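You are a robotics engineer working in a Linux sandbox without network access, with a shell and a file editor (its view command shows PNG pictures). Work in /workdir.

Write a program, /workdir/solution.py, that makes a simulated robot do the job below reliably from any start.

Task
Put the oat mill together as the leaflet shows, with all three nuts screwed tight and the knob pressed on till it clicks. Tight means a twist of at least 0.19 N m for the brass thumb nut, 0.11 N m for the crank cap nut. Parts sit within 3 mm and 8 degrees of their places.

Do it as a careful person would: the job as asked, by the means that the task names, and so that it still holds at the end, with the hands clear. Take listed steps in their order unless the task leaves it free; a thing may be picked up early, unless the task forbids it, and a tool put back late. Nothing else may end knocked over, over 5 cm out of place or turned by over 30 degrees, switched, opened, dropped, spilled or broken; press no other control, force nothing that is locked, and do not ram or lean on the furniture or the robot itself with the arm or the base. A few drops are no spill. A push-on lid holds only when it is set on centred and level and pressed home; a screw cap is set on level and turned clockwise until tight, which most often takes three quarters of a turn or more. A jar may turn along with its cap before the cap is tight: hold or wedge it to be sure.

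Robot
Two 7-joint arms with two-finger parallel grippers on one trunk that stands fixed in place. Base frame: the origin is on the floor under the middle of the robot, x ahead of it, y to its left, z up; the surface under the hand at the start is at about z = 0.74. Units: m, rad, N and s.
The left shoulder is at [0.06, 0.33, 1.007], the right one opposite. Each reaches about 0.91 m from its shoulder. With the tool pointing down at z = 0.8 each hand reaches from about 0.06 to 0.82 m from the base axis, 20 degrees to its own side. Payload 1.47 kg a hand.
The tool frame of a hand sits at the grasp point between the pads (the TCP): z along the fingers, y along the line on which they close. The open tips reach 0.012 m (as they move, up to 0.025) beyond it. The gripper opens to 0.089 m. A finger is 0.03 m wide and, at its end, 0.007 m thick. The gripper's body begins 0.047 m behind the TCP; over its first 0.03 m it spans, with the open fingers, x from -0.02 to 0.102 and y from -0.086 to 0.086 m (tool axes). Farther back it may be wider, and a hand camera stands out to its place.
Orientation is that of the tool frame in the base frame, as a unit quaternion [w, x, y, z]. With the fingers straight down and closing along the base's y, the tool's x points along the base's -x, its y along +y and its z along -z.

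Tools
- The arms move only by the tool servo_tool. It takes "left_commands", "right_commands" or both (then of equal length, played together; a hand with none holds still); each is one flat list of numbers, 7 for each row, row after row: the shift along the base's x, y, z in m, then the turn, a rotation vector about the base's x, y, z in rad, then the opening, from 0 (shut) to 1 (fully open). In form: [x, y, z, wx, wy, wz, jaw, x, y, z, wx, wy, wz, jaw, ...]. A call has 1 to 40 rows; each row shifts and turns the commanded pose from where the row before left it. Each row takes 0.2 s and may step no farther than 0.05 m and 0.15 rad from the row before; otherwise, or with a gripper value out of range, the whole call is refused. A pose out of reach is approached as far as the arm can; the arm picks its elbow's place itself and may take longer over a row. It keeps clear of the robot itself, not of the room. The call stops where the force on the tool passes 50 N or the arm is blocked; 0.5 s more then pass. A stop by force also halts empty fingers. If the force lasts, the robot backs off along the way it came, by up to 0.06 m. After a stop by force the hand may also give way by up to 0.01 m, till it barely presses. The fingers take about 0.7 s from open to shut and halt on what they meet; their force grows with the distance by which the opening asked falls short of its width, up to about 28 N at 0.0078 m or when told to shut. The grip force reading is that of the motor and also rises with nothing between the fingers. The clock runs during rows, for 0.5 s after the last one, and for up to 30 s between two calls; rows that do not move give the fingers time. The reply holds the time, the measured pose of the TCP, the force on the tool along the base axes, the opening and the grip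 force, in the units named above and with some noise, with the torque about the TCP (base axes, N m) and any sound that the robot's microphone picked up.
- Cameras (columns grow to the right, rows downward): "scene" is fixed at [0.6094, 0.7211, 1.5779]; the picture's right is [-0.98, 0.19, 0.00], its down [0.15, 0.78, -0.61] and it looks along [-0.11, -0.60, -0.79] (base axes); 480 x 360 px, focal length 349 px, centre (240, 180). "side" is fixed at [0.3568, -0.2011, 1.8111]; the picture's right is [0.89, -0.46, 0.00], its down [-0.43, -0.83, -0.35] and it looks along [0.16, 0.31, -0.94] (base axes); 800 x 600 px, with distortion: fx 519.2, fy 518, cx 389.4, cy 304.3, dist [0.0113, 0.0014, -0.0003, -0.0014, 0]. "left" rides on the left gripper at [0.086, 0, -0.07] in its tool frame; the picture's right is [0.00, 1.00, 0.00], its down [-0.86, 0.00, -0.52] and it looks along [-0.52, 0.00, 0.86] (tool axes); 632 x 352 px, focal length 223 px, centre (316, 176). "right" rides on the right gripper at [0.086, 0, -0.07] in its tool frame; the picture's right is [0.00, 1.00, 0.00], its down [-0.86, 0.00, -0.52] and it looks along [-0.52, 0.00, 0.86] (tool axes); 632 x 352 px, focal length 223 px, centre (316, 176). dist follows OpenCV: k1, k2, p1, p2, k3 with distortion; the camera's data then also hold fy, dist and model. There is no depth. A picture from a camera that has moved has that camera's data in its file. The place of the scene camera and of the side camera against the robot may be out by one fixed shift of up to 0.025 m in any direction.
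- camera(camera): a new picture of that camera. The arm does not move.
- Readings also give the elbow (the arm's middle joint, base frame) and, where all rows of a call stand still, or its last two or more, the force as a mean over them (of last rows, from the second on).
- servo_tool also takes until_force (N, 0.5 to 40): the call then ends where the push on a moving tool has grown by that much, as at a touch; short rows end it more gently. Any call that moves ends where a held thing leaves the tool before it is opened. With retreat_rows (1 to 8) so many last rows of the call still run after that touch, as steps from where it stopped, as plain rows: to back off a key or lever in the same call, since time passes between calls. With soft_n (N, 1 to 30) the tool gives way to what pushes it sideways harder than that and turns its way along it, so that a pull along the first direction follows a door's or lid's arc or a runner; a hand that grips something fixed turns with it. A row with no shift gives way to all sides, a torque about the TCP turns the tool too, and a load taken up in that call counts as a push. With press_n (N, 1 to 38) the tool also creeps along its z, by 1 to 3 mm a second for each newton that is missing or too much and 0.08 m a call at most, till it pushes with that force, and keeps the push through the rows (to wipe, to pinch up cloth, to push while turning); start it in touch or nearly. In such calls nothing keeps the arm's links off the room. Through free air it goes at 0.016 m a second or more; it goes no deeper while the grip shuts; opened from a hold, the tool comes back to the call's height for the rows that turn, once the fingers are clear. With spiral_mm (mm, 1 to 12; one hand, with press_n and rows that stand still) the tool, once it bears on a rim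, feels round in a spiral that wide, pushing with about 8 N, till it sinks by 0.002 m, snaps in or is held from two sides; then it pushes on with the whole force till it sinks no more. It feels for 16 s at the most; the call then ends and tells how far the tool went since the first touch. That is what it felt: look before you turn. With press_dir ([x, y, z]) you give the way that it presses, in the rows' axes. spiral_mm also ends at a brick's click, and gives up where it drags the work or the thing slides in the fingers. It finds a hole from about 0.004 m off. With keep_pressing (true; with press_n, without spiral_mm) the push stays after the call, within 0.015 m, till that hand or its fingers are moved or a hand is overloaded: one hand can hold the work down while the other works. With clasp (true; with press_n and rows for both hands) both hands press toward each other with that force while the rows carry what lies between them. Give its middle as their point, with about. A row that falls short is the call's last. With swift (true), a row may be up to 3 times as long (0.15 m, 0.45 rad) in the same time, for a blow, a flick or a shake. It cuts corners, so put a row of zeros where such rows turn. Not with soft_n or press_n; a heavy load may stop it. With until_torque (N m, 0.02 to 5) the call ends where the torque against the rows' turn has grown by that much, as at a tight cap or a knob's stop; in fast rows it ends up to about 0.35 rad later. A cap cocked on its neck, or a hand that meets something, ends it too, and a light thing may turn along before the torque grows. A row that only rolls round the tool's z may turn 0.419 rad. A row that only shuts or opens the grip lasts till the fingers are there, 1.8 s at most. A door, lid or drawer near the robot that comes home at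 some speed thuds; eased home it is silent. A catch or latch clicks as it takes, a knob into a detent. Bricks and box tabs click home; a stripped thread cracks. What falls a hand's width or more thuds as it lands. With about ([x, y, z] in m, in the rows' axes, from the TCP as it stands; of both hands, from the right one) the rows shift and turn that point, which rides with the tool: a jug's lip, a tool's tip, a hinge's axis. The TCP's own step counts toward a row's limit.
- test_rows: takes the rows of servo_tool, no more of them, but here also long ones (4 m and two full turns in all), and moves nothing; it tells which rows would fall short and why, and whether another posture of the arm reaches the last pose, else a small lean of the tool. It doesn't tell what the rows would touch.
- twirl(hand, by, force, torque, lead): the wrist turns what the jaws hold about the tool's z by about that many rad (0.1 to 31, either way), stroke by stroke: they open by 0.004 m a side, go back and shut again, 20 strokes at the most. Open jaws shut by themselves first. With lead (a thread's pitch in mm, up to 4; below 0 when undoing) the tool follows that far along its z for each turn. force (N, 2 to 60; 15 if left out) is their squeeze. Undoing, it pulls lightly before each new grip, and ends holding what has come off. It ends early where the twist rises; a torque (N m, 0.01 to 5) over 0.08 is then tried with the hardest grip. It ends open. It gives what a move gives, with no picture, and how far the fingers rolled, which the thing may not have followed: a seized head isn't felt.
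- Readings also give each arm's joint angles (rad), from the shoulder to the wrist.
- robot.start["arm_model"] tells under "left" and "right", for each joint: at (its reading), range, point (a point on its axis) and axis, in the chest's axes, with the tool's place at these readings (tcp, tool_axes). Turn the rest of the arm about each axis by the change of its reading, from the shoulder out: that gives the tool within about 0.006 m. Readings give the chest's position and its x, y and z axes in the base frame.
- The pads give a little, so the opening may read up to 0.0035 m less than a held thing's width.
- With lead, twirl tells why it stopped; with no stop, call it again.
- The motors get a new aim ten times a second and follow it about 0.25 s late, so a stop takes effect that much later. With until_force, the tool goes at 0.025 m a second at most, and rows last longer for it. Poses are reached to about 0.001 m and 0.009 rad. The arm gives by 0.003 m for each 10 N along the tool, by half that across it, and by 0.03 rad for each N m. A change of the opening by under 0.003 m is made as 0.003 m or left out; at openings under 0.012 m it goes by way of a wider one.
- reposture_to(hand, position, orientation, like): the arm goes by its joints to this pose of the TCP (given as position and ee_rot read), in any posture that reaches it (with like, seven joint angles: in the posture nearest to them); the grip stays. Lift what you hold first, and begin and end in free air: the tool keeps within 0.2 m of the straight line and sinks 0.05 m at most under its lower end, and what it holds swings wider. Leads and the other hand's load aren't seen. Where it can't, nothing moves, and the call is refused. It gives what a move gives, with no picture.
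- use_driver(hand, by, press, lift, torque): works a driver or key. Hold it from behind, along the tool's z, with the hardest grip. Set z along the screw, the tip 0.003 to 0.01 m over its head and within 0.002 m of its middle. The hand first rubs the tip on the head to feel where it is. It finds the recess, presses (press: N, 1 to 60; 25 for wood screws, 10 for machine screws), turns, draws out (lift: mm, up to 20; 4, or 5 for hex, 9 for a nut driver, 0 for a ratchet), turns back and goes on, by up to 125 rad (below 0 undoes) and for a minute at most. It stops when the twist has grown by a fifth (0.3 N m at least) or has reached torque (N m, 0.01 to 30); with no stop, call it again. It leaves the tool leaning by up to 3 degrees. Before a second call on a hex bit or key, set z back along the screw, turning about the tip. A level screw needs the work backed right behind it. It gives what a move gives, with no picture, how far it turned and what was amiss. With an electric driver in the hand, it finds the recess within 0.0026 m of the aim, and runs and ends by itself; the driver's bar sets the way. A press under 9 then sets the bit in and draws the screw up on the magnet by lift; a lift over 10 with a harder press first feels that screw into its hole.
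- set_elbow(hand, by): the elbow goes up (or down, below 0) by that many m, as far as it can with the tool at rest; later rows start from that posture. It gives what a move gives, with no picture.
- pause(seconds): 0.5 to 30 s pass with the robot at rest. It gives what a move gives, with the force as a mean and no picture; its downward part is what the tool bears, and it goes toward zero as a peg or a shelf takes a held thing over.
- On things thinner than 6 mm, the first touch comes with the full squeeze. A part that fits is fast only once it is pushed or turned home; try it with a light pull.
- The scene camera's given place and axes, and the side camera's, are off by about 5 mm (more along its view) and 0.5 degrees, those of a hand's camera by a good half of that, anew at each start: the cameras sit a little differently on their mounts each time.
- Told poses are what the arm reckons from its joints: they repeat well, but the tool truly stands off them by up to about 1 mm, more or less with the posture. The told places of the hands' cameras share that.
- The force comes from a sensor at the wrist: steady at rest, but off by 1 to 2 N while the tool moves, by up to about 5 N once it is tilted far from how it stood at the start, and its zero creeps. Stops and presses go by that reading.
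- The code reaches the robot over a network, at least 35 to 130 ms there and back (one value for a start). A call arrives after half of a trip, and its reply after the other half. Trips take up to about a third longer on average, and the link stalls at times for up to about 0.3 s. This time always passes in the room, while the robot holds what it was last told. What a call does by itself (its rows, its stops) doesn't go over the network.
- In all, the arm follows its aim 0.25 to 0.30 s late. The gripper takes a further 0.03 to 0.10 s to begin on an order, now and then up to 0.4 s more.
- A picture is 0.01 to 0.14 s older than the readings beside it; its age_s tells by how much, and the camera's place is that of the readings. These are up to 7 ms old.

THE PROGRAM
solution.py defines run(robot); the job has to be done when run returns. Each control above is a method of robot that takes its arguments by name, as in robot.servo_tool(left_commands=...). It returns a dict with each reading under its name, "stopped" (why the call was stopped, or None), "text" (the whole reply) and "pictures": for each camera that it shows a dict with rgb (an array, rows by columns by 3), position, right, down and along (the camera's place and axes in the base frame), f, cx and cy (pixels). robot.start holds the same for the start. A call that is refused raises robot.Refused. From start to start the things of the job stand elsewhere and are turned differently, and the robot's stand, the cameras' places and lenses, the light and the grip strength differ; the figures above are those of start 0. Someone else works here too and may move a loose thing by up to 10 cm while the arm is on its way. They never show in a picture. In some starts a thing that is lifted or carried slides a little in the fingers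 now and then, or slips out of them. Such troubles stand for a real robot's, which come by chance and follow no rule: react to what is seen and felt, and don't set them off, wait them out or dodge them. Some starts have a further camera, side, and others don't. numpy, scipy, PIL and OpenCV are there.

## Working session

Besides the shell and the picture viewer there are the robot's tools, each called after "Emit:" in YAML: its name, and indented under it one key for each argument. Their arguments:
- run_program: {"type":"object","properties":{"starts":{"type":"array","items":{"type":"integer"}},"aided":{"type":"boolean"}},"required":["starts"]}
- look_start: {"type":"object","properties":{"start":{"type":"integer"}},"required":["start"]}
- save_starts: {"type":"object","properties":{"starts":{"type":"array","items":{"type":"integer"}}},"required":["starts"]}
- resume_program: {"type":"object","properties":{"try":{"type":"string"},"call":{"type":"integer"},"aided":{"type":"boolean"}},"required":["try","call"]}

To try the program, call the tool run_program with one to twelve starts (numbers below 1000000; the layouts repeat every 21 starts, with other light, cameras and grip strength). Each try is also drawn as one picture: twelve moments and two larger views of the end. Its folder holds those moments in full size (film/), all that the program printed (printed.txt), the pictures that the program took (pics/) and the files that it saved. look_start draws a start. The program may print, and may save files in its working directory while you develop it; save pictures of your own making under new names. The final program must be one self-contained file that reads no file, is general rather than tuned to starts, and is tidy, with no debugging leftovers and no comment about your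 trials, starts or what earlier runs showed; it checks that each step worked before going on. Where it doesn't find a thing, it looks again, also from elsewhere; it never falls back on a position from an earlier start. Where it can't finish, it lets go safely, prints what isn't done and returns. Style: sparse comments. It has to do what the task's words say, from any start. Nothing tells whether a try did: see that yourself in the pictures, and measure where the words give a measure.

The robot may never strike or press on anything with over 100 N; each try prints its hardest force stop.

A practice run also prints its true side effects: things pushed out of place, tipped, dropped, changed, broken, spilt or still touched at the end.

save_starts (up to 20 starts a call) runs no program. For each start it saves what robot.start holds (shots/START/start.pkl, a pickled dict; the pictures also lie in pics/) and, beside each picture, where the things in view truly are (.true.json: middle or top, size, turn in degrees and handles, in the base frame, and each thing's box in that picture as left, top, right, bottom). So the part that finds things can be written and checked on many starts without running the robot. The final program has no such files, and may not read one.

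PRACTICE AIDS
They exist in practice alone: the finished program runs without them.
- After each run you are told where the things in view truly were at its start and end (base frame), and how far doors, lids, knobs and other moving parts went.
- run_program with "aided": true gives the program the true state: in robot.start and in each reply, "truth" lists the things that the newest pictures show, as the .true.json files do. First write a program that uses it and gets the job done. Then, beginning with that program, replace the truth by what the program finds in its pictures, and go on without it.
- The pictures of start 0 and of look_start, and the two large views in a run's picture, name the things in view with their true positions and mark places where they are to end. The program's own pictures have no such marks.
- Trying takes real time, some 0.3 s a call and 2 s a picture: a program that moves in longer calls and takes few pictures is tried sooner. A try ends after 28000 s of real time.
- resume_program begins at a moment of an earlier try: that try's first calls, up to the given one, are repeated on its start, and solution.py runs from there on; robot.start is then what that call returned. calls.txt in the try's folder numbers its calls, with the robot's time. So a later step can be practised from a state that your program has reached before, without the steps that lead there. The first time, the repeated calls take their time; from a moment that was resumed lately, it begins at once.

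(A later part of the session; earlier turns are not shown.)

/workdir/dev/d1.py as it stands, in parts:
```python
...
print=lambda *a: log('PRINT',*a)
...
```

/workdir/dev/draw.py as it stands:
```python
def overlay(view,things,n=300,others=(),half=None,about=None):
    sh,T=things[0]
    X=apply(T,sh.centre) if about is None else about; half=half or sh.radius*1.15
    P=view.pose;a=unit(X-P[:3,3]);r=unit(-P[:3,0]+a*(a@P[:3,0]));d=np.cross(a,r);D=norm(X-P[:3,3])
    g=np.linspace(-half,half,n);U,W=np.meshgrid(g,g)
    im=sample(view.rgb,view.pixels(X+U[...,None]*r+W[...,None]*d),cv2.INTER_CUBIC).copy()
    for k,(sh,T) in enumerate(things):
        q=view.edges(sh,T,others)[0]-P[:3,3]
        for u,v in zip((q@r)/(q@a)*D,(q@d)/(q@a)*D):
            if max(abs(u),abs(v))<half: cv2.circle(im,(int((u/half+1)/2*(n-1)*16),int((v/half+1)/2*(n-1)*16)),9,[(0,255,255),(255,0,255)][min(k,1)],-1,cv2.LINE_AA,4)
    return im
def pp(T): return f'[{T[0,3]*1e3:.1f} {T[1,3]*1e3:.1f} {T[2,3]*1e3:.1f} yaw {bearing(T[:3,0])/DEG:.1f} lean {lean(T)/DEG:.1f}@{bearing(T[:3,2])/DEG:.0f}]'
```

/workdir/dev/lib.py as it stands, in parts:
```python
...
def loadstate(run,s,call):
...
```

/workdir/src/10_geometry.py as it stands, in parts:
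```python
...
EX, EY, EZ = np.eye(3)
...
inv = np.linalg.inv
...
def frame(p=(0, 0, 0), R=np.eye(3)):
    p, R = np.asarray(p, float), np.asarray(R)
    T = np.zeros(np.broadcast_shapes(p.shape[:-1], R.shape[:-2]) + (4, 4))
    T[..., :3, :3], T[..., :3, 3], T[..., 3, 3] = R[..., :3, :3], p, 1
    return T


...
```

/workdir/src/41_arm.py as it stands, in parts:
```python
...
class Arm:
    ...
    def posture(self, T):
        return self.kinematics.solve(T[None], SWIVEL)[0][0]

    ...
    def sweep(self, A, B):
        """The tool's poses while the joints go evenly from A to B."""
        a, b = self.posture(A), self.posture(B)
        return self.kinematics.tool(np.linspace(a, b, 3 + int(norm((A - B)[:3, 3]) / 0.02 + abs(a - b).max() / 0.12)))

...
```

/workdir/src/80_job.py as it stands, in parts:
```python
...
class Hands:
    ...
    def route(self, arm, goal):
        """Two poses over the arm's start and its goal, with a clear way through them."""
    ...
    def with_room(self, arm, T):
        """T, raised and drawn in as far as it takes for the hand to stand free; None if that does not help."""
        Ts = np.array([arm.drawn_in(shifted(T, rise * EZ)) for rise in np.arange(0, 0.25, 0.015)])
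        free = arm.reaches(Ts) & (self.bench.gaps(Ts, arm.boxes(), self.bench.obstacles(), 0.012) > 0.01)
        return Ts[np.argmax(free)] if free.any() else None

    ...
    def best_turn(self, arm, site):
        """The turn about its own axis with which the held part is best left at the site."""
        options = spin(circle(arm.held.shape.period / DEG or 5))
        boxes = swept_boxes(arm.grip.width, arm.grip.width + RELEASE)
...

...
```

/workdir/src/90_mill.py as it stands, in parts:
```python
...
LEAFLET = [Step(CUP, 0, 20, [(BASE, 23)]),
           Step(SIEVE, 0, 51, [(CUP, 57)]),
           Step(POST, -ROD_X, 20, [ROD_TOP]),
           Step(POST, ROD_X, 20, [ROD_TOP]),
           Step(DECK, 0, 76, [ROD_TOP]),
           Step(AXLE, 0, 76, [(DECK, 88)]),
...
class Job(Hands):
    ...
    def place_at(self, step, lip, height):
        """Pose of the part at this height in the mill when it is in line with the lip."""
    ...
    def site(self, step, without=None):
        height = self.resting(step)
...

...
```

View /workdir/v/a.png

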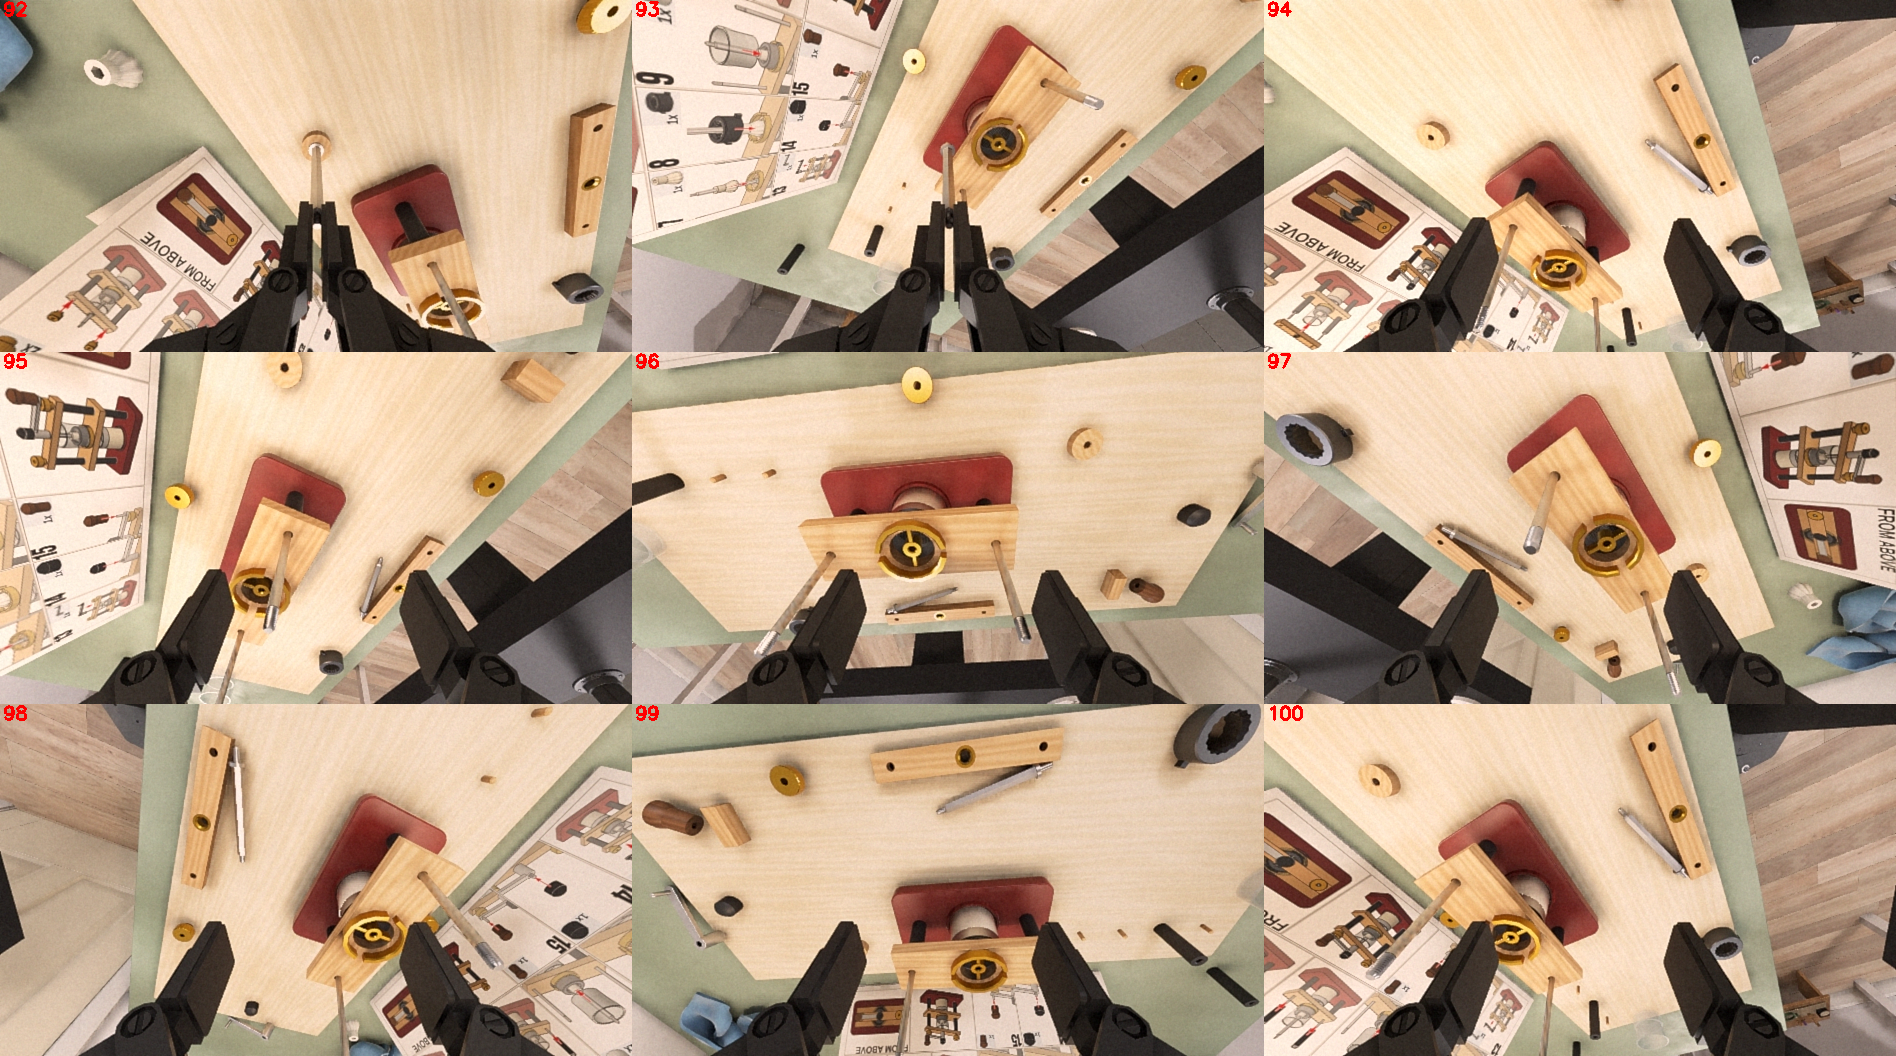

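```bash
cd /workdir; sed -n '/#92 /,/#96 /p;/#188 /,/#197 /p' runs/022_start23/log.txt | cut -c1-170; grep -B8 'SLID flour cup' runs/022_start23/log.txt | cut -c1-150; cd dev; cat > q.py <<'EOF'
from lib import *
J=loadstate(22,23,194);a=J.arms[0];st=LEAFLET[1]
turn=J.best_turn(a,J.site(st));T=J.place_at(st,st.lips[0],77)@turn@inv(a.held.pose)@frame(-.05*EY);T=J.with_room(a,T)
A,B=J.route(a,T);print(A,B,a.posture(A),a.posture(B));print(a.sweep(A,B)[::5,:3,3]);print(a.kinematics.limits.T)
EOF
python q.py; grep -n '^194\|^193' ../runs/022_start23/calls.txt | cut -c1-400
```

```text
  #92 147s l servo 3 [0. 0. 0.]  -> [572.2 127.8 783. ] F [-0.2 -0.   0.4] w52.9  
  #93 149s l servo 7 [ 0.  0. 30.]  -> [572.6 128.1 813.1] F [-0.2  0.  -0.5] w52.9  
  fit2 check_load flour cup v[28] [0.1 0.2 33.7 yaw 110.1 lean 179.8@-4] moved [-0.3  0.2 -0.2] [-0.  -0.2  0. ] ag 0.49
  #95 151s l servo 9 [  0.   0. 175.]  -> [572.5 128.4 922.8] F [-0.2  0.  -0.1] w0.0 {'stopped': 'stopped in row 6 (left hand): the held thing left the tool'} 
PRINT Trying again: the flour cup slipped out of the fingers.
STEP 0 flour cup call 95
  #96 153s l servo 3 [0. 0. 0.]  -> [572.6 128.  923.1] F [-0.2 -0.1  0.1] w88.8  
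  #188 321s l servo 11 [ 20.5   3.6 -34.2] {'until_force': 6} -> [511.  106.3 787.7] F [0.7 0.3 0.3] w69.9  
  fit15 pick flour sieve v[54, 55, 56, 57] [542.6 103.8 775.8 yaw 172.9 lean 89.7@173] moved [ 0.1  0.1 -0.1] [ 0.   0.2 -0.1] ag 0.67
  #190 323s l servo 3 [0. 0. 0.]  -> [510.9 106.4 787.7] F [0.6 0.2 0.4] w53.6  
  #191 325s l servo 7 [ 0.  0. 30.]  -> [511.1 105.7 817.5] F [0.7 0.1 0.2] w53.6  
  fit16 check_load flour sieve v[58] [-21.7 0.3 26.3 yaw -20.1 lean 120.1@-0] moved [-0.1  0.3  0.1] [ 0.2 -0.1 -0.1] ag 0.66
  #193 328s l servo 10 [  0.   0. 200.]  -> [ 510.7  105.8 1017.1] F [0.6 0.1 0.1] w53.6  
PRINT Trying again: the robot refused a move (it found no way there; nothing moved).
STEP 1 flour sieve call 194
  #195 332s l repos  -> [ 550.4 -213.1  925.7] F [ 0.3 -0.8 -0.3] w53.6  
  #196 334s l servo 7 [   0.    0. -125.]  -> [ 550.1 -213.   801.5] F [ 0.  -0.9  1. ] w53.6  
  fit17 check_load flour sieve v[59] [-21.7 0.3 26.4 yaw -20.0 lean 120.1@-0] moved [ 0.  -0.1  0.1] [-0. -0.  0.] ag 0.53
  #198 338s l servo 17 [ -0.1   0.1 -24. ] {'until_force': 3} -> [ 551.  -213.   781.6] F [ 0.  -0.4  1.7] w53.6 {'stopped': "stopped in row 16 (left hand): touch; the co
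  #199 340s l servo 3 [0. 0. 0.]  -> [ 551.  -213.   781.6] F [ 0.  -0.8  1.1] w62.8  
  #200 342s l servo 5 [ 0.  0. 30.]  -> [ 550.4 -212.6  811.2] F [ 0.  -0.8  1. ] w62.8  
PLAN flour sieve [552.7 -224.8 749.0 yaw -69.9 lean 0.0@-165] cost 2.9 right pitch 0 w 54+16  cpu 120
  #201 346s r servo 3 [0. 0. 0.]  -> [ 359.9 -290.1 1087.5] F [-0.2  0.   0.3] w69.9  
  #202 348s l servo 7 [  0.   0. 125.]  -> [ 550.3 -213.1  936.2] F [ 0.  -0.6  1.1] w62.8  
  #203 351s l repos  -> [ 359.8  369.6 1087.4] F [ 0.2 -0.1  0.1] w62.8  
  #204 353s r repos  -> [ 552.7 -225.2  838.2] F [-0.3  0.   0.2] w69.9  
  here thumb nut pick [60] 1.21 0.4 
  here cap nut pick [60] 1.07 0.6 
  here flour sieve pick [60] 1.29 0.7 
  fit18 pick flour sieve v[60] [552.4 -225.5 749.0 yaw -69.9 lean 0.0@-173] moved [-0.3 -0.7 -0. ] [ 0. -0. -0.] ag 0.57
  #206 354s r servo 1 [ -0.3  -0.7 -20. ]  -> [ 552.9 -226.3  818.6] F [0.  0.  0.6] w69.9  
  #207 357s r servo 11 [  0.   0. -40.] {'until_force': 6} -> [ 552.5 -225.5  778.6] F [ 0.  -0.1  0.5] w69.9  
  fit19 pick flour sieve v[60, 61] [552.4 -225.7 749.0 yaw -69.9 lean 0.0@9] moved [-0.  -0.2  0. ] [-0.  0. -0.] ag 0.58
  #209 359s r servo 3 [0. 0. 0.]  -> [ 552.6 -225.5  778.8] F [-0.  -0.1  0.5] w52.4  
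  #210 361s r servo 7 [ 0.  0. 30.]  -> [ 552.6 -225.6  808.2] F [-0.1 -0.2  0. ] w52.4  
  fit20 check_load flour sieve v[62] [-0.4 -0.0 29.6 yaw 90.0 lean 179.8@179] moved [-0.2 -0.  -0.2] [ 0. -0.  0.] ag 0.40
  #212 363s r servo 9 [  0.   0. 175.]  -> [ 552.1 -225.2  984.5] F [-0.2 -0.1 -0.1] w52.4  
  #213 366s r repos  -> [586.2 -39.4 983.7] F [-0.4 -0.1  0.2] w52.4  
  #214 368s r servo 6 [   0.     0.  -112.6]  -> [586.6 -38.5 871.4] F [-0.1  0.1  0.2] w52.4  
  #216 370s r servo 6 [ 90.7 -42.1 -15. ]  -> [677.3 -80.2 855.8] F [-0.1  0.1  0. ] w52.4  
  fit21 check_load flour sieve v[64] [-0.4 0.0 29.6 yaw 90.0 lean 179.8@178] moved [0. 0. 0.] [ 0. -0. -0.] ag 0.52
  fit22 locate flour cup v[63, 64] [631.7 -60.9 769.1 yaw -84.9 lean 0.0@-177] moved [ 0.  -0.9  0. ] [ 0. -0.  0.] ag 0.64
  #218 372s r servo 4 [-45.4  20.1  -8. ]  -> [631.6 -59.9 848.1] F [-0.2  0.2 -0.2] w52.4  
  sunk flour sieve 69.3 for 69
  fit23 check_load flour sieve v[65] [-0.4 0.0 29.6 yaw 90.0 lean 179.8@178] moved [ 0.  0. -0.] [-0. -0. -0.] ag 0.50
  fit24 locate flour cup v[63, 64, 65] [631.7 -61.0 769.2 yaw -84.9 lean 0.0@-170] moved [-0.  -0.1  0. ] [ 0. -0.  0.] ag 0.53
  #220 373s r servo 1 [-0.1 -0.1  0.3]  -> [631.8 -59.9 847.9] F [-0.2  0.1 -0.1] w52.4  
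  #221 376s r servo 13 [  0.    0.  -15.1] {'until_force': 4} -> [631.5 -60.2 833.6] F [-0.3  0.2  0.1] w52.4  
  sunk flour sieve 54.8 for 54.0
  sunk flour sieve 54.8 for 59.0
  #222 378s r servo 11 [ 0.   0.  -9.8] {'until_force': 4} -> [632.5 -59.8 829.7] F [-0.2  0.   0.7] w52.4 {'stopped': "stopped in row 7 (right hand): touch; the commande
  sunk flour sieve 50.9 for 45.0
  #223 380s r servo 3 [0. 0. 0.]  -> [632.5 -59.8 829.7] F [-0.3 -0.   0.5] w63.7  
  #224 381s r servo 5 [ 0.  0. 30.]  -> [632.  -60.3 860.1] F [-0.2  0.   0.2] w63.7  
  here flour sieve insert [66] 1.49 1.0 
STEP 2 spacer post call 225
PLAN spacer post [410.4 62.6 740.0 yaw -180.0 lean 0.0@-166] cost 1.5 left pitch 30 w 18+16  cpu 128
  #226 390s l servo 3 [0. 0. 0.]  -> [ 359.8  369.7 1087.5] F [0.1 0.1 0.1] w33.6  
  #227 392s r servo 5 [ 0.  0. 75.]  -> [632.1 -60.7 935.4] F [-0.2  0.1  0.1] w63.7  
  #228 394s r repos  -> [ 359.7 -290.5 1087.8] F [-0.2 -0.2  0.5] w63.7  
  #229 397s l repos  -> [450.6  77.4 849.2] F [-0.8 -0.4 -0.3] w33.6  
  here bridge pick [67] 0.91 0.6 
  here spacer post pick [67] 0.98 0.6 
  fit25 pick spacer post v[67] [410.1 63.2 740.0 yaw -180.0 lean 0.0@36] moved [-0.3  0.6 -0. ] [-0.  0. -0.] ag 0.66
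  #231 398s l servo 1 [ -9.7  -2.8 -17.3]  -> [440.7  74.7 832.4] F [-0.5 -0.4  0.3] w34.0  
  #232 401s l servo 11 [-18.8  -6.8 -34.6] {'until_force': 6} -> [422.   67.4 796.8] F [-0.8 -0.3 -0.2] w33.6  
  fit26 pick spacer post v[67, 68] [410.0 63.1 740.0 yaw -180.0 lean 0.0@175] moved [-0.1 -0.2 -0. ] [ 0. -0.  0.] ag 0.69
  #234 403s l servo 3 [0. 0. 0.]  -> [421.9  67.4 796.8] F [-0.7 -0.3 -0.2] w17.9  
  #235 405s l servo 7 [ 0.  0. 30.]  -> [421.8  67.8 826.4] F [-0.6 -0.4 -0.4] w17.9  
  fit27 check_load spacer post v[69] [-18.2 0.3 55.1 yaw 23.4 lean 149.8@-0] moved [-0.6  0.3 -0.4] [-0.2 -0.   0.3] ag 0.61
  #237 406s l servo 3 [ 0.  0. 25.]  -> [421.3  67.4 852.3] F [-0.7 -0.4 -0.3] w17.9  
  #238 411s l repos  -> [615.1  55.2 994. ] F [0.8 0.1 0.5] w17.9  
  #240 413s l servo 6 [  9.8 -99.5  -0. ]  -> [624.8 -44.7 993.6] F [0.6 0.3 0.5] w17.9  
  fit28 check_load spacer post v[71] [-18.3 0.3 55.0 yaw 23.4 lean 149.8@0] moved [-0.1 -0.  -0.1] [-0.  0.  0.] ag 0.51
  fit29 locate base v[70, 71] [631.9 -60.6 749.1 yaw -90.0 lean 0.0@-50] moved [ 0.2 -0.6 -0. ] [-0.  -0.  -0.1] ag 0.64
  #242 414s l servo 2 [ 0.  0. 17.]  -> [ 624.9  -44.3 1011.4] F [0.6 0.2 0.2] w17.9  
  #243 416s l servo 3 [-4.4 49.1  0. ]  -> [ 620.3    4.4 1011.3] F [0.7 0.4 0.2] w17.9  
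  #244 417s l servo 2 [  0.   0. -25.]  -> [620.1   4.6 986.3] F [0.7 0.4 0.2] w17.9  
  sunk spacer post 180.4 for 180
  fit30 check_load spacer post v[72] [-18.3 0.3 55.0 yaw 23.4 lean 149.9@0] moved [ 0.  0. -0.] [-0.  0.  0.] ag 0.58
  fit31 locate base v[70, 71, 72] [631.8 -60.6 749.1 yaw -90.0 lean 0.0@-56] moved [-0.1  0.  -0. ] [-0. -0. -0.] ag 0.69
  #246 418s l servo 1 [-0.   0.   0.4]  -> [620.2   4.5 986.5] F [0.8 0.4 0.3] w17.9  
  #247 422s l servo 21 [  0.    0.  -27.6] {'until_force': 4} -> [620.3   4.2 961.5] F [0.6 0.3 0.5] w17.9 {'stopped': "stopped in row 20 (left hand): touch; the commande
  fit32 check_load spacer post v[73] [-18.3 0.3 55.0 yaw 23.4 lean 149.9@0] moved [ 0.  0. -0.] [-0.  0.  0.] ag 0.56
  PROBING
  #249 423s l servo 1 [0.  0.  1.5]  -> [620.5   4.1 963.5] F [0.7 0.2 0.4] w17.9  
  #250 424s l servo 1 [ 0.9 -0.3  0. ] {'until_force': 4} -> [620.8   3.9 963.6] F [-1.8  2.2  0.8] w17.9  
  #251 426s l servo 7 [ 0.   0.  -5.6] {'until_force': 4} -> [620.4   4.  962. ] F [0.3 0.6 0.3] w17.9 {'stopped': "stopped in row 5 (left hand): touch; the commanded pos
  #252 426s l servo 1 [0. 0. 1.]  -> [620.6   4.  962.2] F [-1.5  1.1 -0.5] w17.9  
  #253 427s l servo 1 [-0.4  0.6  0. ] {'until_force': 4} -> [620.7   3.8 963.2] F [0.1 0.4 0.2] w17.9  
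  #254 429s l servo 7 [ 0.   0.  -5.2] {'until_force': 4} -> [620.7   4.6 961.4] F [0.6 0.2 0.5] w17.9 {'stopped': "stopped in row 6 (left hand): touch; the commanded pos
  #255 430s l servo 1 [0.  0.  1.6]  -> [620.5   4.3 963.8] F [0.6 0.2 0.5] w17.9  
  #256 430s l servo 1 [-0.7  0.   0. ] {'until_force': 4} -> [620.5   4.4 963.3] F [0.8 0.3 0.5] w17.9  
  #257 432s l servo 7 [ 0.   0.  -5.4] {'until_force': 4} -> [619.6   4.6 958.2] F [0.8 0.2 0.4] w17.9  
  sunk spacer post 152.4 for 153
  #258 438s l servo 27 [   0.     0.  -124.4] {'until_force': 4} -> [620.1   4.6 832.5] F [0.6 0.3 0.5] w17.9  
  sunk spacer post 26.7 for 28.0
  #259 441s l servo 13 [  0.    0.  -12.7] {'until_force': 4} -> [620.6   4.5 826. ] F [0.7 0.3 1.1] w17.9 {'stopped': "stopped in row 9 (left hand): touch; the commanded
  sunk spacer post 20.2 for 14.0
  #260 442s l servo 3 [0. 0. 0.]  -> [620.6   4.5 826. ] F [0.8 0.3 0.8] w26.9  
  #261 444s l servo 5 [ 0.  0. 30.]  -> [619.9   4.6 856.3] F [0.8 0.3 0.5] w26.9  
STEP 3 spacer post call 262
PLAN spacer post [634.0 114.8 749.0 yaw -90.0 lean 0.0@-147] cost 1.5 left pitch 30 w 18+16  cpu 134
  #263 451s l servo 3 [0. 0. 0.]  -> [619.9   4.5 856.1] F [0.8 0.4 0.4] w34.0  
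  #264 453s l servo 7 [  0.   0. 125.]  -> [619.9   4.2 980.5] F [0.7 0.3 0.4] w34.0  
  #265 457s l repos  -> [641.4 156.3 981.1] F [ 0.  -0.3  0.4] w34.0  
  #266 459s l servo 6 [   0.     0.  -122.9]  -> [641.5 156.4 858.4] F [-0.1 -0.3  0.5] w34.0  
  here spacer post pick [75] 1.12 0.6 
  fit33 pick spacer post v[75] [634.0 115.4 749.0 yaw -90.0 lean 0.0@-157] moved [ 0.   0.6 -0. ] [ 0. -0.  0.] ag 0.76
  #268 460s l servo 1 [ -1.7  -9.3 -17.3]  -> [640.3 147.8 841.1] F [-0.2 -0.3  0.4] w34.0  
  #269 463s l servo 12 [ -3.5 -19.7 -34.6] {'until_force': 6} -> [636.2 127.5 806.8] F [ 0.  -0.2  0.7] w34.0  
  fit34 pick spacer post v[75, 76] [633.9 115.3 749.0 yaw -90.0 lean 0.0@-153] moved [-0.1 -0.1 -0. ] [ 0. -0.  0.] ag 0.78
  #271 464s l servo 3 [0. 0. 0.]  -> [636.2 127.6 807. ] F [ 0.1 -0.2  0.7] w17.9  
  #272 466s l servo 7 [ 0.  0. 30.]  -> [636.4 127.5 837.5] F [-0.1 -0.1  0.4] w17.9  
  fit35 check_load spacer post v[77] [-18.4 0.3 56.3 yaw -10.8 lean 150.1@0] moved [-0.3  0.3 -0.2] [-0.2 -0.   0.3] ag 0.66
  #274 469s l servo 10 [  0.   0. 200.]  -> [ 637.   128.  1036.4] F [ 0.1 -0.3  0.6] w17.9  
  #275 473s l repos  -> [ 614.8  -77.8 1036.2] F [0.8 0.3 0.4] w17.9  
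  #276 474s l servo 3 [  0.   0. -41.]  -> [614.9 -78.3 995. ] F [0.8 0.2 0.4] w17.9  
  #278 476s l servo 6 [-101.9    0.7    0. ]  -> [512.7 -77.3 995.3] F [0.7 0.1 0.5] w17.9  
  fit36 check_load spacer post v[79] [-18.5 0.4 56.2 yaw -10.7 lean 150.1@0] moved [-0.1  0.1 -0.1] [-0.1 -0.   0.1] ag 0.55
  fit37 locate base v[78, 79] [631.8 -60.6 749.1 yaw -90.0 lean 0.0@-62] moved [-0.1  0.  -0. ] [-0. -0.  0.] ag 0.50
  #280 478s l servo 2 [ 0.  0. 17.]  -> [ 512.9  -77.  1012.9] F [0.6 0.1 0.2] w17.9  
  #281 479s l servo 6 [106.8 -50.4   0. ]  -> [ 620.1 -128.  1012.3] F [0.6 0.3 0.3] w17.9  
  #282 481s l servo 3 [  0.   0. -25.]  -> [ 619.9 -127.4  987.2] F [0.8 0.4 0.4] w17.9  
  sunk spacer post 180.1 for 180
  fit38 check_load spacer post v[80] [-18.5 0.3 56.3 yaw -10.8 lean 150.1@0] moved [ 0.  -0.1  0. ] [ 0.   0.  -0.1] ag 0.58
  fit39 locate base v[78, 79, 80] [631.8 -60.7 749.1 yaw -90.0 lean 0.0@-72] moved [ 0.1 -0.1 -0. ] [-0. -0. -0.] ag 0.67
  #284 482s l servo 1 [ 0.  -0.1  0.1]  -> [ 619.8 -127.6  987.4] F [0.8 0.1 0.5] w17.9  
  #285 486s l servo 21 [  0.    0.  -27.3] {'until_force': 4} -> [ 619.8 -128.   960.8] F [0.7 0.2 0.2] w17.9  
  sunk spacer post 153.7 for 153
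  #286 493s l servo 28 [   0.     0.  -125.7] {'until_force': 4} -> [ 619.8 -127.8  836.2] F [0.9 0.8 0.2] w17.9  
  sunk spacer post 29.1 for 28.0
  #287 496s l servo 15 [  0.    0.  -15.1] {'until_force': 4} -> [ 620.  -127.5  827. ] F [0.6 0.4 1. ] w17.9 {'stopped': "stopped in row 11 (left hand): touch; the comma
  sunk spacer post 19.9 for 14.0
  #288 497s l servo 3 [0. 0. 0.]  -> [ 620.  -127.6  827. ] F [0.8 0.2 0.6] w26.9  
  #289 499s l servo 5 [ 0.  0. 30.]  -> [ 619.7 -127.4  857.6] F [0.6 0.2 0.6] w26.9  
STEP 4 burr deck call 290
PLAN burr deck [525.1 -60.1 749.0 yaw 90.1 lean 0.0@-5] cost 4.4 right pitch 0 w 56+7  cpu 140
  #291 506s l servo 6 [  0.   0. 100.]  -> [ 619.7 -128.   956.8] F [0.9 0.3 0.6] w26.9  
  #292 508s l repos  -> [ 359.5  369.4 1087.3] F [0.2 0.1 0. ] w26.9  
  #293 511s r repos  -> [525.4 -87.2 931.5] F [-0.3  0.2  0.6] w63.7  
  #294 513s r servo 6 [   0.    0. -100.]  -> [524.9 -88.5 831.6] F [-0.2  0.1  0.6] w63.7  
  here bridge pick [82] 1.26 0.8 
  here burr deck pick [82] 1.23 0.9 
  fit40 pick burr deck v[82] [525.2 -59.3 749.0 yaw 90.0 lean 0.0@-81] moved [0.1 0.8 0. ] [ 0.   0.  -0.1] ag 0.60
  #296 514s r servo 1 [  0.1   0.8 -20. ]  -> [525.2 -87.9 811.8] F [-0.1  0.2  0.4] w63.7  
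  #297 517s r servo 11 [ -0.   0. -40.] {'until_force': 6} -> [525.3 -87.2 771.5] F [-0.4  0.2  0.6] w63.7  
  fit41 pick burr deck v[82, 83] [525.1 -59.2 749.0 yaw 90.0 lean 0.1@-83] moved [-0.1  0.2  0. ] [ 0.1  0.  -0. ] ag 0.53
  #299 519s r servo 3 [0. 0. 0.]  -> [525.2 -87.1 771.7] F [-0.5  0.2  0.9] w55.9  
  #300 521s r servo 7 [ 0.  0. 30.]  -> [525.1 -87.2 801.7] F [-0.4  0.2 -0.7] w55.9  
  fit42 check_load burr deck v[84] [-27.7 0.1 22.8 yaw 179.9 lean 179.9@-3] moved [0.2 0.1 0.1] [-0.  -0.1 -0.1] ag 0.51
  #302 523s r servo 9 [  0.   0. 175.]  -> [525.3 -87.5 977.3] F [-0.3  0.3 -0.6] w55.9  
  #303 528s r repos  -> [582.1 -33.3 976.7] F [-0.4  0.1 -0.6] w55.9  
  #304 529s r servo 2 [  0.    0.  -16.5]  -> [582.2 -33.1 960.7] F [-0.3  0.2 -0.4] w55.9  
  #306 531s r servo 5 [100.   -0.1  -0. ]  -> [682.5 -32.8 960.6] F [-0.3  0.2 -0.5] w55.9  
  fit43 check_load burr deck v[86] [-27.5 0.1 22.8 yaw 179.9 lean 179.9@-8] moved [ 0.2 -0.  -0. ] [-0. -0. -0.] ag 0.57
  fit44 locate base v[85, 86] [632.1 -60.5 749.1 yaw -89.8 lean 0.0@-66] moved [ 0.3  0.2 -0. ] [-0.   0.   0.2] ag 0.51
  #308 532s r servo 4 [-49.7   0.   -8. ]  -> [631.9 -32.8 951.9] F [-0.2  0.3 -0.7] w55.9  
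  sunk burr deck 180.0 for 180
  fit45 check_load burr deck v[87] [-27.5 0.1 22.8 yaw 179.9 lean 180.0@-27] moved [ 0.  0. -0.] [-0.  0. -0.] ag 0.57
  fit46 locate base v[85, 86, 87] [632.2 -60.6 749.1 yaw -89.8 lean 0.0@-59] moved [ 0.  -0.1 -0. ] [-0. -0.  0.] ag 0.64
  #310 533s r servo 1 [ 0.  -0.1 -0. ]  -> [632.1 -32.7 951.9] F [-0.2  0.3 -0.7] w55.9  
  #311 538s r servo 21 [  0.   0. -27.] {'until_force': 4} -> [632.6 -32.7 928.5] F [-0.6  0.   0.9] w55.9 {'stopped': "stopped in row 20 (right hand): touch; the command
  fit47 check_load burr deck v[88] [-27.4 0.1 22.8 yaw 179.8 lean 180.0@-40] moved [ 0.  0. -0.] [-0.  0. -0.] ag 0.55
  PROBING
  #313 539s r servo 1 [0.  0.  1.5]  -> [632.3 -32.6 930.3] F [-0.3  0.3 -0.3] w55.9  
  #314 540s r servo 1 [1.2 0.4 0. ] {'until_force': 4} -> [632.6 -32.1 929.9] F [-3.5 -0.9  0.4] w55.9  
< truncated lines 168-272 >
...1  1.3] w15.2  
  #403 704s r servo 11 [  0.6  25.9 -30.4] {'until_force': 6} -> [492.9 -77.3 782.8] F [-1.3 -1.1  1.4] w15.2  
  fit52 pick axle v[106, 107, 108, 109] [463.3 18.6 754.5 yaw -127.7 lean 86.6@-69] moved [-0.1  0.9  0.1] [ 1.9 -5.  -0.1] ag 0.33
  #405 706s r servo 3 [0. 0. 0.]  -> [493.  -77.  783.5] F [-1.2 -1.   2.9] w0.0  
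  #406 707s r servo 3 [0. 0. 0.]  -> [492.7 -77.2 782.7] F [-1.3 -1.   1.8] w14.7  
  #407 709s r servo 6 [ -0.6 -25.9  30.4]  -> [ 492.4 -103.5  813.1] F [-1.5 -0.9  1.3] w14.7  
  #408 710s r servo 3 [0. 0. 0.]  -> [ 492.5 -103.6  813.1] F [-1.5 -0.9  1.3] w88.8  
  #409 712s r servo 3 [ 0.  0. 25.]  -> [ 492.  -103.7  838.1] F [-1.2 -1.   1.2] w88.8  
  #410 715s r repos  -> [458.3 -87.8 909.9] F [-0.2  0.2  0.2] w88.8  
  #412 717s r repos  -> [517.9 -83.2 910.6] F [-0.5  0.3  0.3] w88.8  
  #414 719s r repos  -> [543.8 -29.  909.9] F [-0.3  0.   0.4] w88.8  
  #416 721s r repos  -> [509.2  20.5 910.5] F [-0.3  0.3  0.6] w88.8  
  #418 723s r repos  -> [449.4  15.9 910.3] F [-0.1  0.5  0.4] w88.8  
  #420 725s r repos  -> [423.7 -39.3 910.7] F [-0.3  0.3  0.4] w88.8  
  here bridge take_stock [110, 111, 112, 113, 114, 115] 1.08 1.8 
  here thumb nut take_stock [111, 112, 113, 115] 1.40 0.6 
  here thumb nut take_stock [113] 1.25 0.4 
  here knob take_stock [112, 115] 1.23 0.2 
  here ring burr take_stock [110, 111, 112, 113, 114, 115] 1.12 0.9 
  here spacer post take_stock [111] 1.10 1.2 
FOUND 6 views; [('axle', 1, 0.85), ('axle', 1, 0.87), ('axle', 1, 0.66)] [('axle', '[566.0 -113.0 752.8 yaw 176.4 lean 87.2@89]')]
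PRINT Trying again: the fingers missed the axle.
STEP 5 axle call 421
PLAN axle [566.0 -113.0 752.8 yaw 176.4 lean 87.2@89] cost inf None None  cpu 209
  #422 750s r servo 3 [ 0.  0. 25.]  -> [423.9 -39.3 935.4] F [-0.5  0.3  0.3] w88.8  
  #423 757s r repos  -> [ 535.7 -106.7  935.3] F [-0.4  0.3  0.5] w88.8  
  #424 758s r servo 3 [  0.   0. -25.]  -> [ 535.5 -107.8  909.9] F [-0.3  0.1  0.5] w88.8  
  #426 760s r servo 4 [ 0.  0. 50.]  -> [ 535.7 -107.4  960.9] F [-0.5  0.1  0.3] w88.8  
  #427 762s r repos  -> [ 596.5 -109.6  960.6] F [-0.5  0.2  0.3] w88.8  
  #428 763s r servo 4 [  0.   0. -50.]  -> [ 595.9 -109.   909.6] F [-0.5  0.2  0.5] w88.8  
  #430 764s r servo 4 [ 0.  0. 50.]  -> [ 596.2 -109.3  960.1] F [-0.2  0.2  0.4] w88.8  
  #431 766s r repos  -> [627.2 -57.6 960.2] F [-0.6  0.3  0.4] w88.8  
  #432 768s r servo 3 [  0.   0. -35.]  -> [627.2 -57.5 925.6] F [-0.2  0.1  0.4] w88.8  
  #434 769s r servo 3 [ 0.  0. 35.]  -> [627.2 -58.3 960.7] F [-0.2  0.2  0.3] w88.8  
  #435 771s r repos  -> [598.7  -5.  960.8] F [-0.2  0.1  0.5] w88.8  
  #436 772s r servo 4 [  0.   0. -50.]  -> [598.7  -5.6 910.2] F [-0.3  0.2  0.5] w88.8  
  #438 774s r servo 4 [ 0.  0. 50.]  -> [598.6  -5.5 960.2] F [-0.3  0.4  0.6] w88.8  
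  #439 776s r repos  -> [538.5  -3.7 960.1] F [-0.5  0.1  0.4] w88.8  
  #440 777s r servo 4 [  0.   0. -50.]  -> [539.1  -3.6 910.2] F [-0.4  0.1  0.4] w88.8  
  #442 778s r servo 3 [ 0.  0. 25.]  -> [538.9  -3.9 935.7] F [-0.6  0.3  0.5] w88.8  
  #443 780s r repos  -> [507.5 -54.4 935.6] F [-0.5  0.2  0.7] w88.8  
  #444 782s r servo 3 [  0.   0. -25.]  -> [507.  -55.2 910. ] F [-0.3  0.2  0.3] w88.8  
  here bridge take_stock [116, 117, 118, 119, 120, 121] 1.09 1.7 
  here thumb nut take_stock [117, 119, 121] 1.38 0.4 
  here thumb nut take_stock [117, 119] 1.35 0.6 
  here knob take_stock [118, 121] 1.25 0.5 
  here ring burr take_stock [117, 119, 121] 1.17 0.9 
  here cap nut take_stock [118, 121] 1.04 1.0 
  here spacer post take_stock [118, 121] 1.16 1.2 
FOUND 6 views; [('axle', 1, 0.88), ('axle', 1, 0.63)] [('axle', '[577.9 19.5 755.2 yaw -3.7 lean 87.2@-92]')]
PRINT Trying again: the axle cannot be taken as it lies.
STEP 5 axle call 445
PLAN axle [577.9 19.5 755.2 yaw -3.7 lean 87.2@-92] cost inf None None  cpu 233
  #446 808s r servo 3 [ 0.  0. 25.]  -> [507.  -54.8 935.5] F [-0.5  0.2  0.4] w88.8  
  #447 814s r repos  -> [546.  -88.7 935.3] F [-0.5  0.2  0.7] w88.8  
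  #448 815s r servo 3 [  0.   0. -25.]  -> [546.6 -88.8 910.3] F [-0.4  0.   0.6] w88.8  
  #450 816s r servo 3 [ 0.  0. 25.]  -> [546.5 -88.7 935.3] F [-0.5  0.1  0.5] w88.8  
  #451 819s r repos  -> [606.2 -89.1 934.7] F [-0.5  0.1  0.3] w88.8  
  #452 820s r servo 3 [  0.   0. -25.]  -> [606.2 -88.5 910.1] F [-0.6  0.1  0.4] w88.8  
  #454 821s r servo 4 [ 0.  0. 50.]  -> [606.  -89.3 960.5] F [-0.6 -0.1  0.4] w88.8  
  #455 823s r repos  -> [636.1 -37.2 960.1] F [-0.8  0.   0.5] w88.8  
  #456 824s r servo 2 [  0.   0. -20.]  -> [635.9 -37.2 939.3] F [-0.5  0.1  0.5] w88.8  
  #458 825s r servo 2 [ 0.  0. 20.]  -> [636.9 -37.7 960.4] F [-0.6  0.   0.5] w88.8  
  #459 827s r repos  -> [606.8  14.8 960.5] F [-0.6  0.2  0.4] w88.8  
  #460 829s r servo 4 [  0.   0. -50.]  -> [607.2  15.  909.7] F [-0.7  0.2  0.5] w88.8  
  #462 830s r servo 4 [ 0.  0. 50.]  -> [606.7  15.  960. ] F [-0.3  0.1  0.5] w88.8  
  #463 832s r repos  -> [546.1  15.8 960.2] F [-0.5  0.1  0.6] w88.8  
  #464 834s r servo 4 [  0.   0. -50.]  -> [547.1  15.7 909.6] F [-0.4  0.1  0.6] w88.8  
  #466 836s r repos  -> [516.2 -35.9 909.8] F [-0.8  0.1  0.6] w88.8  
  here bridge take_stock [122, 123, 124, 125, 126, 127] 1.09 1.6 
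  here thumb nut take_stock [123, 125, 127] 1.33 0.9 
  here thumb nut take_stock [123, 124, 125] 1.27 0.2 
  here ring burr take_stock [122, 123, 125, 127] 1.08 1.3 
  here cap nut take_stock [124, 127] 0.88 1.0 
  here spacer post take_stock [124, 126, 127] 1.11 0.7 
  here hopper take_stock [124, 127] 1.06 1.6 
FOUND 6 views; [('axle', 1, 0.57), ('axle', 1, 0.82)] []
PRINT Trying again: the axle cannot be taken as it lies.
STEP 5 axle call 467
  #468 844s l servo 3 [0. 0. 0.]  -> [ 360.   369.5 1088. ] F [0.2 0.3 0.3] w88.3  
  #469 847s r repos  -> [ 360.3 -289.7 1087.3] F [-0.3  0.3  0.6] w88.8  
  #470 849s l repos  -> [ 482.8  339.9 1020.8] F [0.2 0.4 0.5] w88.3  
  #472 853s l repos  -> [ 482.   199.4 1020.3] F [0.2 0.5 0.3] w88.3  
  #474 858s l repos  -> [ 482.3   69.5 1020.8] F [-0.5  0.2  0. ] w88.3  
  #476 861s l repos  -> [ 482.3  -60.7 1020. ] F [0.4 0.4 0.2] w88.3  
  #478 862s l repos  -> [ 551.7  -30.6 1020.4] F [0.9 0.4 1. ] w88.3  
  #480 864s l repos  -> [ 581.6  -61.2 1019.8] F [-0.1  0.2  0.7] w88.3  
  #482 866s l repos  -> [ 615.6  -29.8 1019.7] F [0.1 0.2 0.4] w88.3  
  #484 869s l repos  -> [ 535.3   22.4 1020.1] F [-0.6  0.3 -0.1] w88.3  
  #486 871s l repos  -> [ 552.4   40.1 1019.4] F [0.5 0.5 0.4] w88.3  
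  #488 873s l repos  -> [ 632.8   99.3 1020. ] F [0.3 0.5 0.2] w88.3  
  #490 875s l repos  -> [ 631.8  238.9 1019.8] F [0.2 0.3 0.3] w88.3  
  #492 878s l repos  -> [ 632.3  339.5 1020.6] F [0.2 0.2 0. ] w88.3  
  #494 882s l repos  -> [ 632.4  300.  1020.3] F [-0.2  0.5  0.3] w88.3  
  #496 884s l repos  -> [ 359.2  369.3 1087.9] F [0.1 0.4 0.6] w88.3  
  #497 886s r repos  -> [ 482.8 -460.4 1020.6] F [-0.3  0.3  0.8] w88.8  
  #499 890s r repos  -> [ 482.2 -320.5 1020.2] F [-0.3  0.   0.7] w88.8  
  #501 895s r repos  -> [ 482.2 -190.2 1020.3] F [-0.3  0.3  0.9] w88.8  
  #503 898s r repos  -> [ 482.5  -60.9 1020.3] F [-0.3 -0.1  0.6] w88.8  
  #505 902s r repos  -> [ 552.8  -90.5 1020. ] F [-0.9 -0.2  0.7] w88.8  
  #507 905s r repos  -> [ 582.3  -60.8 1020.4] F [-0.9 -0.6  1.2] w88.8  
  #509 907s r repos  -> [ 632.3  -80.6 1020.1] F [-0.4  0.1  0.7] w88.8  
  #511 910s r repos  -> [ 583.9 -108.4 1020.1] F [0.  0.5 1. ] w88.8  
  #513 913s r repos  -> [ 552.4 -160.5 1019.5] F [-0.8 -0.5  1. ] w88.8  
  #515 916s r repos  -> [ 632.3 -220.5 1020.2] F [-0.2  0.6  0.5] w88.8  
  #517 918s r repos  -> [ 632.4 -360.7 1020.3] F [-0.4  0.2  0.6] w88.8  
  #519 920s r repos  -> [ 632.5 -460.6 1019.9] F [-0.5  0.2  0.9] w88.8  
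  #521 924s r repos  -> [ 632.4 -420.  1020.2] F [-0.5  0.1  0.8] w88.8  
  here bridge take_stock [131, 133, 134, 135, 136, 144, 146, 147, 148, 149] 1.02 1.8 
  here thumb nut take_stock [131, 133, 134, 141, 142, 143, 144, 148, 150, 151] 1.48 0.2 
  here thumb nut take_stock [132, 133, 134, 135, 136, 145, 146, 147, 148, 149, 150] 1.07 0.3 
  here knob take_stock [141, 142, 143, 144, 150, 152, 153] 1.19 0.1 
  here ring burr take_stock [128, 129, 130, 131, 133, 135, 137, 138, 144, 147] 1.11 0.7 
  here cap nut take_stock [141, 142, 145, 150, 151, 152, 153] 1.06 0.4 
  here spacer post take_stock [129, 132, 138, 139, 146] 1.15 0.5 
  here crank take_stock [141, 142, 150, 151, 152, 153] 1.11 0.4 
  here cone burr take_stock [149, 150, 151, 152, 153] 1.24 0.2 
  here spacer post take_stock [138, 139, 140] 1.20 0.4 
  here hopper take_stock [129, 137, 138, 139, 140] 1.41 0.3 
FOUND 26 views; [('axle', 1, 0.83), ('axle', 1, 0.78), ('axle', 1, 0.78), ('axle', 1, 1.06)] [('axle', '[514.4 -82.4 753.0 yaw -153.6 lean 88.5@117]')]
PLAN axle [514.4 -82.4 753.0 yaw -153.6 lean 88.5@117] cost 22.5 right pitch 89 w 10+7 VIA [607.9 84.9 755.6 yaw -153.6 lean 88.5@117] cpu 310
  #523 956s r repos  -> [446.1 -60.9 885.2] F [-0.2  0.3  0.6] w88.8  
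  #524 958s r servo 4 [  0.   0. -50.]  -> [446.6 -60.9 835.9] F [-0.2  0.1  0.8] w88.8  
  #526 960s r servo 6 [90.6 42.3 60. ]  -> [537.2 -17.8 896.2] F [-0.4  0.1  0.9] w88.8  
  #528 962s r servo 3 [0. 0. 0.]  -> [537.1 -18.1 896.1] F [-0.5 -0.   0.9] w17.7  
  #529 963s r servo 5 [-45.3 -21.1 -60. ]  -> [492.1 -39.1 835.8] F [0.  0.1 0.8] w17.7  
  here bridge pick [154, 155, 156] 0.73 0.7 
  here axle pick [154, 155, 156] 1.09 0.4 
  fit53 pick axle v[154, 155, 156] [515.4 -84.2 753.3 yaw -153.4 lean 88.6@117] moved [ 1.  -1.8  0.2] [-1.1  2.   0.1] ag 0.39
  #531 964s r servo 1 [  3.1  -0.6 -19.8]  -> [495.6 -40.  816. ] F [-0.2  0.   0.7] w17.7  
  #532 967s r servo 11 [ -1.4  -0.8 -40. ] {'until_force': 6} -> [494.2 -41.1 776.4] F [-0.4  0.1  0.9] w17.7  
  fit54 pick axle v[154, 155, 156, 157] [515.7 -84.2 753.2 yaw -153.5 lean 88.6@117] moved [ 0.2 -0.   0. ] [ 0.9 -1.5  0. ] ag 0.41
  #534 969s r servo 3 [0. 0. 0.]  -> [494.2 -40.9 776.4] F [-0.2  0.1  1. ] w9.2  
  #535 971s r servo 7 [ 0.  0. 30.]  -> [494.1 -41.4 806. ] F [-0.3  0.1  0.2] w9.2  
  fit55 check_load axle v[158] [-48.2 2.6 23.3 yaw -91.3 lean 91.6@-2] moved [ 0.   0.5 -0. ] [-0.  0.  0.] ag 0.28
  #537 972s r servo 5 [ 0.   0.  92.8]  -> [494.1 -41.3 899.3] F [-0.5 -0.1  0.3] w9.2  
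  #538 975s r repos  -> [585.9 127.7 899.3] F [-0.4 -0.1  0.2] w9.2  
  #539 976s r servo 6 [   0.    0. -100.]  -> [585.7 127.3 799.4] F [-0.3 -0.1  0.5] w9.2  
  fit56 check_load axle v[159] [-48.2 2.7 23.3 yaw -91.3 lean 91.6@-2] moved [0. 0. 0.] [-0.  0. -0.] ag 0.27
  #541 981s r servo 17 [ -0.  -0. -24.] {'until_force': 3} -> [585.2 127.9 776.5] F [-0.7 -0.4  2.9] w9.2  
  #542 982s r servo 3 [0. 0. 0.]  -> [585.1 127.8 775.7] F [-0.3 -0.1  1.2] w19.1  
  #543 984s r servo 5 [ 0.  0. 30.]  -> [585.5 127.2 805.6] F [-0.3 -0.1  0.6] w19.1  
  #544 986s r servo 6 [  0.   0. 100.]  -> [585.2 127.8 904.9] F [-0.2 -0.3  0.7] w19.1  
  #545 988s r repos  -> [ 359.2 -289.9 1087.7] F [-0.5  0.   1. ] w19.1  
  #546 992s l repos  -> [523.2 125.1 910.2] F [0.2 0.9 0.5] w88.3  
  #548 994s l repos  -> [560.9  79.4 910.1] F [0.2 0.1 0.7] w88.3  
  #550 996s l repos  -> [620.8  88.8 910.4] F [0.3 0.6 0.5] w88.3  
  #552 998s l repos  -> [640.7 145.2 909.7] F [0.5 0.6 0.6] w88.3  
  #554 1000s l repos  -> [603.5 192.2 910.4] F [0.3 0.7 0.4] w88.3  
  #556 1002s l repos  -> [544.3 182.1 910.1] F [0.6 0.6 0.3] w88.3  
  here bridge take_stock [160, 162, 164, 165] 1.10 1.7 
  here thumb nut take_stock [161, 163] 1.05 0.3 
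  here ring burr take_stock [160, 161, 162, 163, 164, 165] 1.08 1.2 
  here spacer post take_stock [160, 161, 162, 163, 164, 165] 1.17 1.0 
  here spacer post take_stock [162, 165] 1.14 1.0 
  here hopper take_stock [161, 163, 164, 165] 1.42 1.4 
FOUND 6 views; [('axle', 1, 0.64), ('axle', 1, 0.8), ('axle', 1, 0.89)] [('axle', '[475.4 -15.3 760.1 yaw 3.7 lean 91.5@-89]')]
PLAN axle [475.4 -15.3 760.1 yaw 3.7 lean 91.5@-89] cost inf None None  cpu 336
  #558 1029s r servo 3 [0. 0. 0.]  -> [ 359.9 -290.1 1087.4] F [-0.2 -0.1  1. ] w88.8  
  #559 1033s l repos  -> [ 359.3  370.3 1087.6] F [0.5 0.7 0.5] w88.3  
  #560 1037s r repos  -> [ 448.3 -124.7  910. ] F [-0.2 -0.2  1. ] w88.8  
  #562 1040s r repos  -> [ 507.9 -122.6  910.3] F [-0.3 -0.5  0.8] w88.8  
  #564 1042s r repos  -> [536.1 -69.3 910.4] F [-0.2 -0.4  0.9] w88.8  
  #566 1044s r repos  -> [504.8 -18.4 910.2] F [-0.3 -0.3  0.8] w88.8  
  #568 1046s r repos  -> [444.7 -20.6 910.5] F [-0.2 -0.3  1. ] w88.8  
  #570 1050s r repos  -> [416.2 -73.5 910.1] F [-0.1 -0.5  0.8] w88.8  
  here bridge take_stock [166, 167, 168, 169, 170, 171] 1.06 1.5 
  here thumb nut take_stock [166, 167, 168, 169, 170, 171] 1.42 0.3 
  here thumb nut take_stock [167, 169] 1.35 0.4 
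  here knob take_stock [168, 171] 1.22 0.3 
  here ring burr take_stock [166, 167, 168, 171] 1.15 0.7 
  here cap nut take_stock [168, 171] 1.03 0.7 
FOUND 6 views; [('axle', 1, 0.87), ('axle', 1, 0.84), ('axle', 1, 0.81)] [('axle', '[568.3 -137.0 759.3 yaw -1.5 lean 89.7@88]')]
PRINT Stopped: the axle cannot be taken as it lies. Not done: axle, cone burr, ring burr, hopper, spacer post, spacer post, bridge, thumb nut, thumb nut, crank, cap nut, 
  #572 1059s r repos  -> [ 359.9 -290.1 1086.9] F [-0.3 -0.4  0.6] w88.8  
END cpu 341.521578187 calls 572
  #124 195s l servo 5 [-81.9 -47.6  15. ]  -> [586.8 -81.9 871.1] F [ 0.1  0.  -0.5] w52.4  
  fit6 check_load flour cup v[39] [-0.9 0.2 33.8 yaw 20.1 lean 179.5@-0] moved [-0.1  0.1 -0.2] [-0.  -0.3 -0. ] ag 0.49
  fit7 locate base v[38, 39] [631.8 -60.0 749.1 yaw -89.9 lean 0.0@-44] moved [-0.4 -0.   0. ] [0.  0.  0.1] ag 0.56
  #126 197s l servo 2 [ 0.   0.  21.8]  -> [587.1 -82.4 893.4] F [-0.2  0.1 -0.5] w52.4  
  #127 198s l servo 3 [45.  21.3  0. ]  -> [632.  -60.7 893. ] F [-0.1  0.2 -0.3] w52.0  
  #128 200s l servo 5 [  0.   0. -75.]  -> [631.8 -60.1 817.7] F [ 0.   0.  -0.5] w52.0  
  sunk flour cup 34.8 for 35
  fit8 check_load flour cup v[40] [-0.9 0.2 39.0 yaw 20.1 lean 179.4@-0] moved [ 0.1 -0.   0.3] [ 0.  -0.1 -0. ] ag 0.55
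  SLID flour cup 5
[[-0.8492  0.1147  0.5155  0.5107]
 [ 0.1883  0.9777  0.0927  0.1058]
 [-0.4934  0.1758 -0.8519  1.0181]
 [ 0.      0.      0.      1.    ]] [[ 0.5     0.0826  0.8621  0.6157]
 [ 0.0413 -0.9966  0.0715 -0.0108]
 [ 0.8651 -0.0001 -0.5017  1.0181]
 [ 0.      0.      0.      1.    ]] [ 1.5359 -0.2783 -0.876   2.2117 -0.8294  0.8767 -2.1925] [-0.0262  0.3254  0.822   1.9045 -1.5952  0.8486  1.8587]
[[ 0.5107  0.1058  1.0181]
 [ 0.5258  0.0999  1.0436]
 [ 0.5386  0.0888  1.0574]
 [ 0.5506  0.074   1.0601]
 [ 0.5624  0.0573  1.0535]
 [ 0.5739  0.0402  1.0409]
 [ 0.5851  0.0236  1.0267]
 [ 0.5961  0.0083  1.0159]
 [ 0.6078 -0.0048  1.0135]]
[[-3.0543 -2.0246 -3.0543 -0.0524 -3.0543 -1.6581 -3.0543]
 [ 3.0543  2.0595  3.0543  3.1591  3.0543  3.1067  3.0543]]
193:193 327.6 s servo_tool
194:194 332.5 s reposture_to
```

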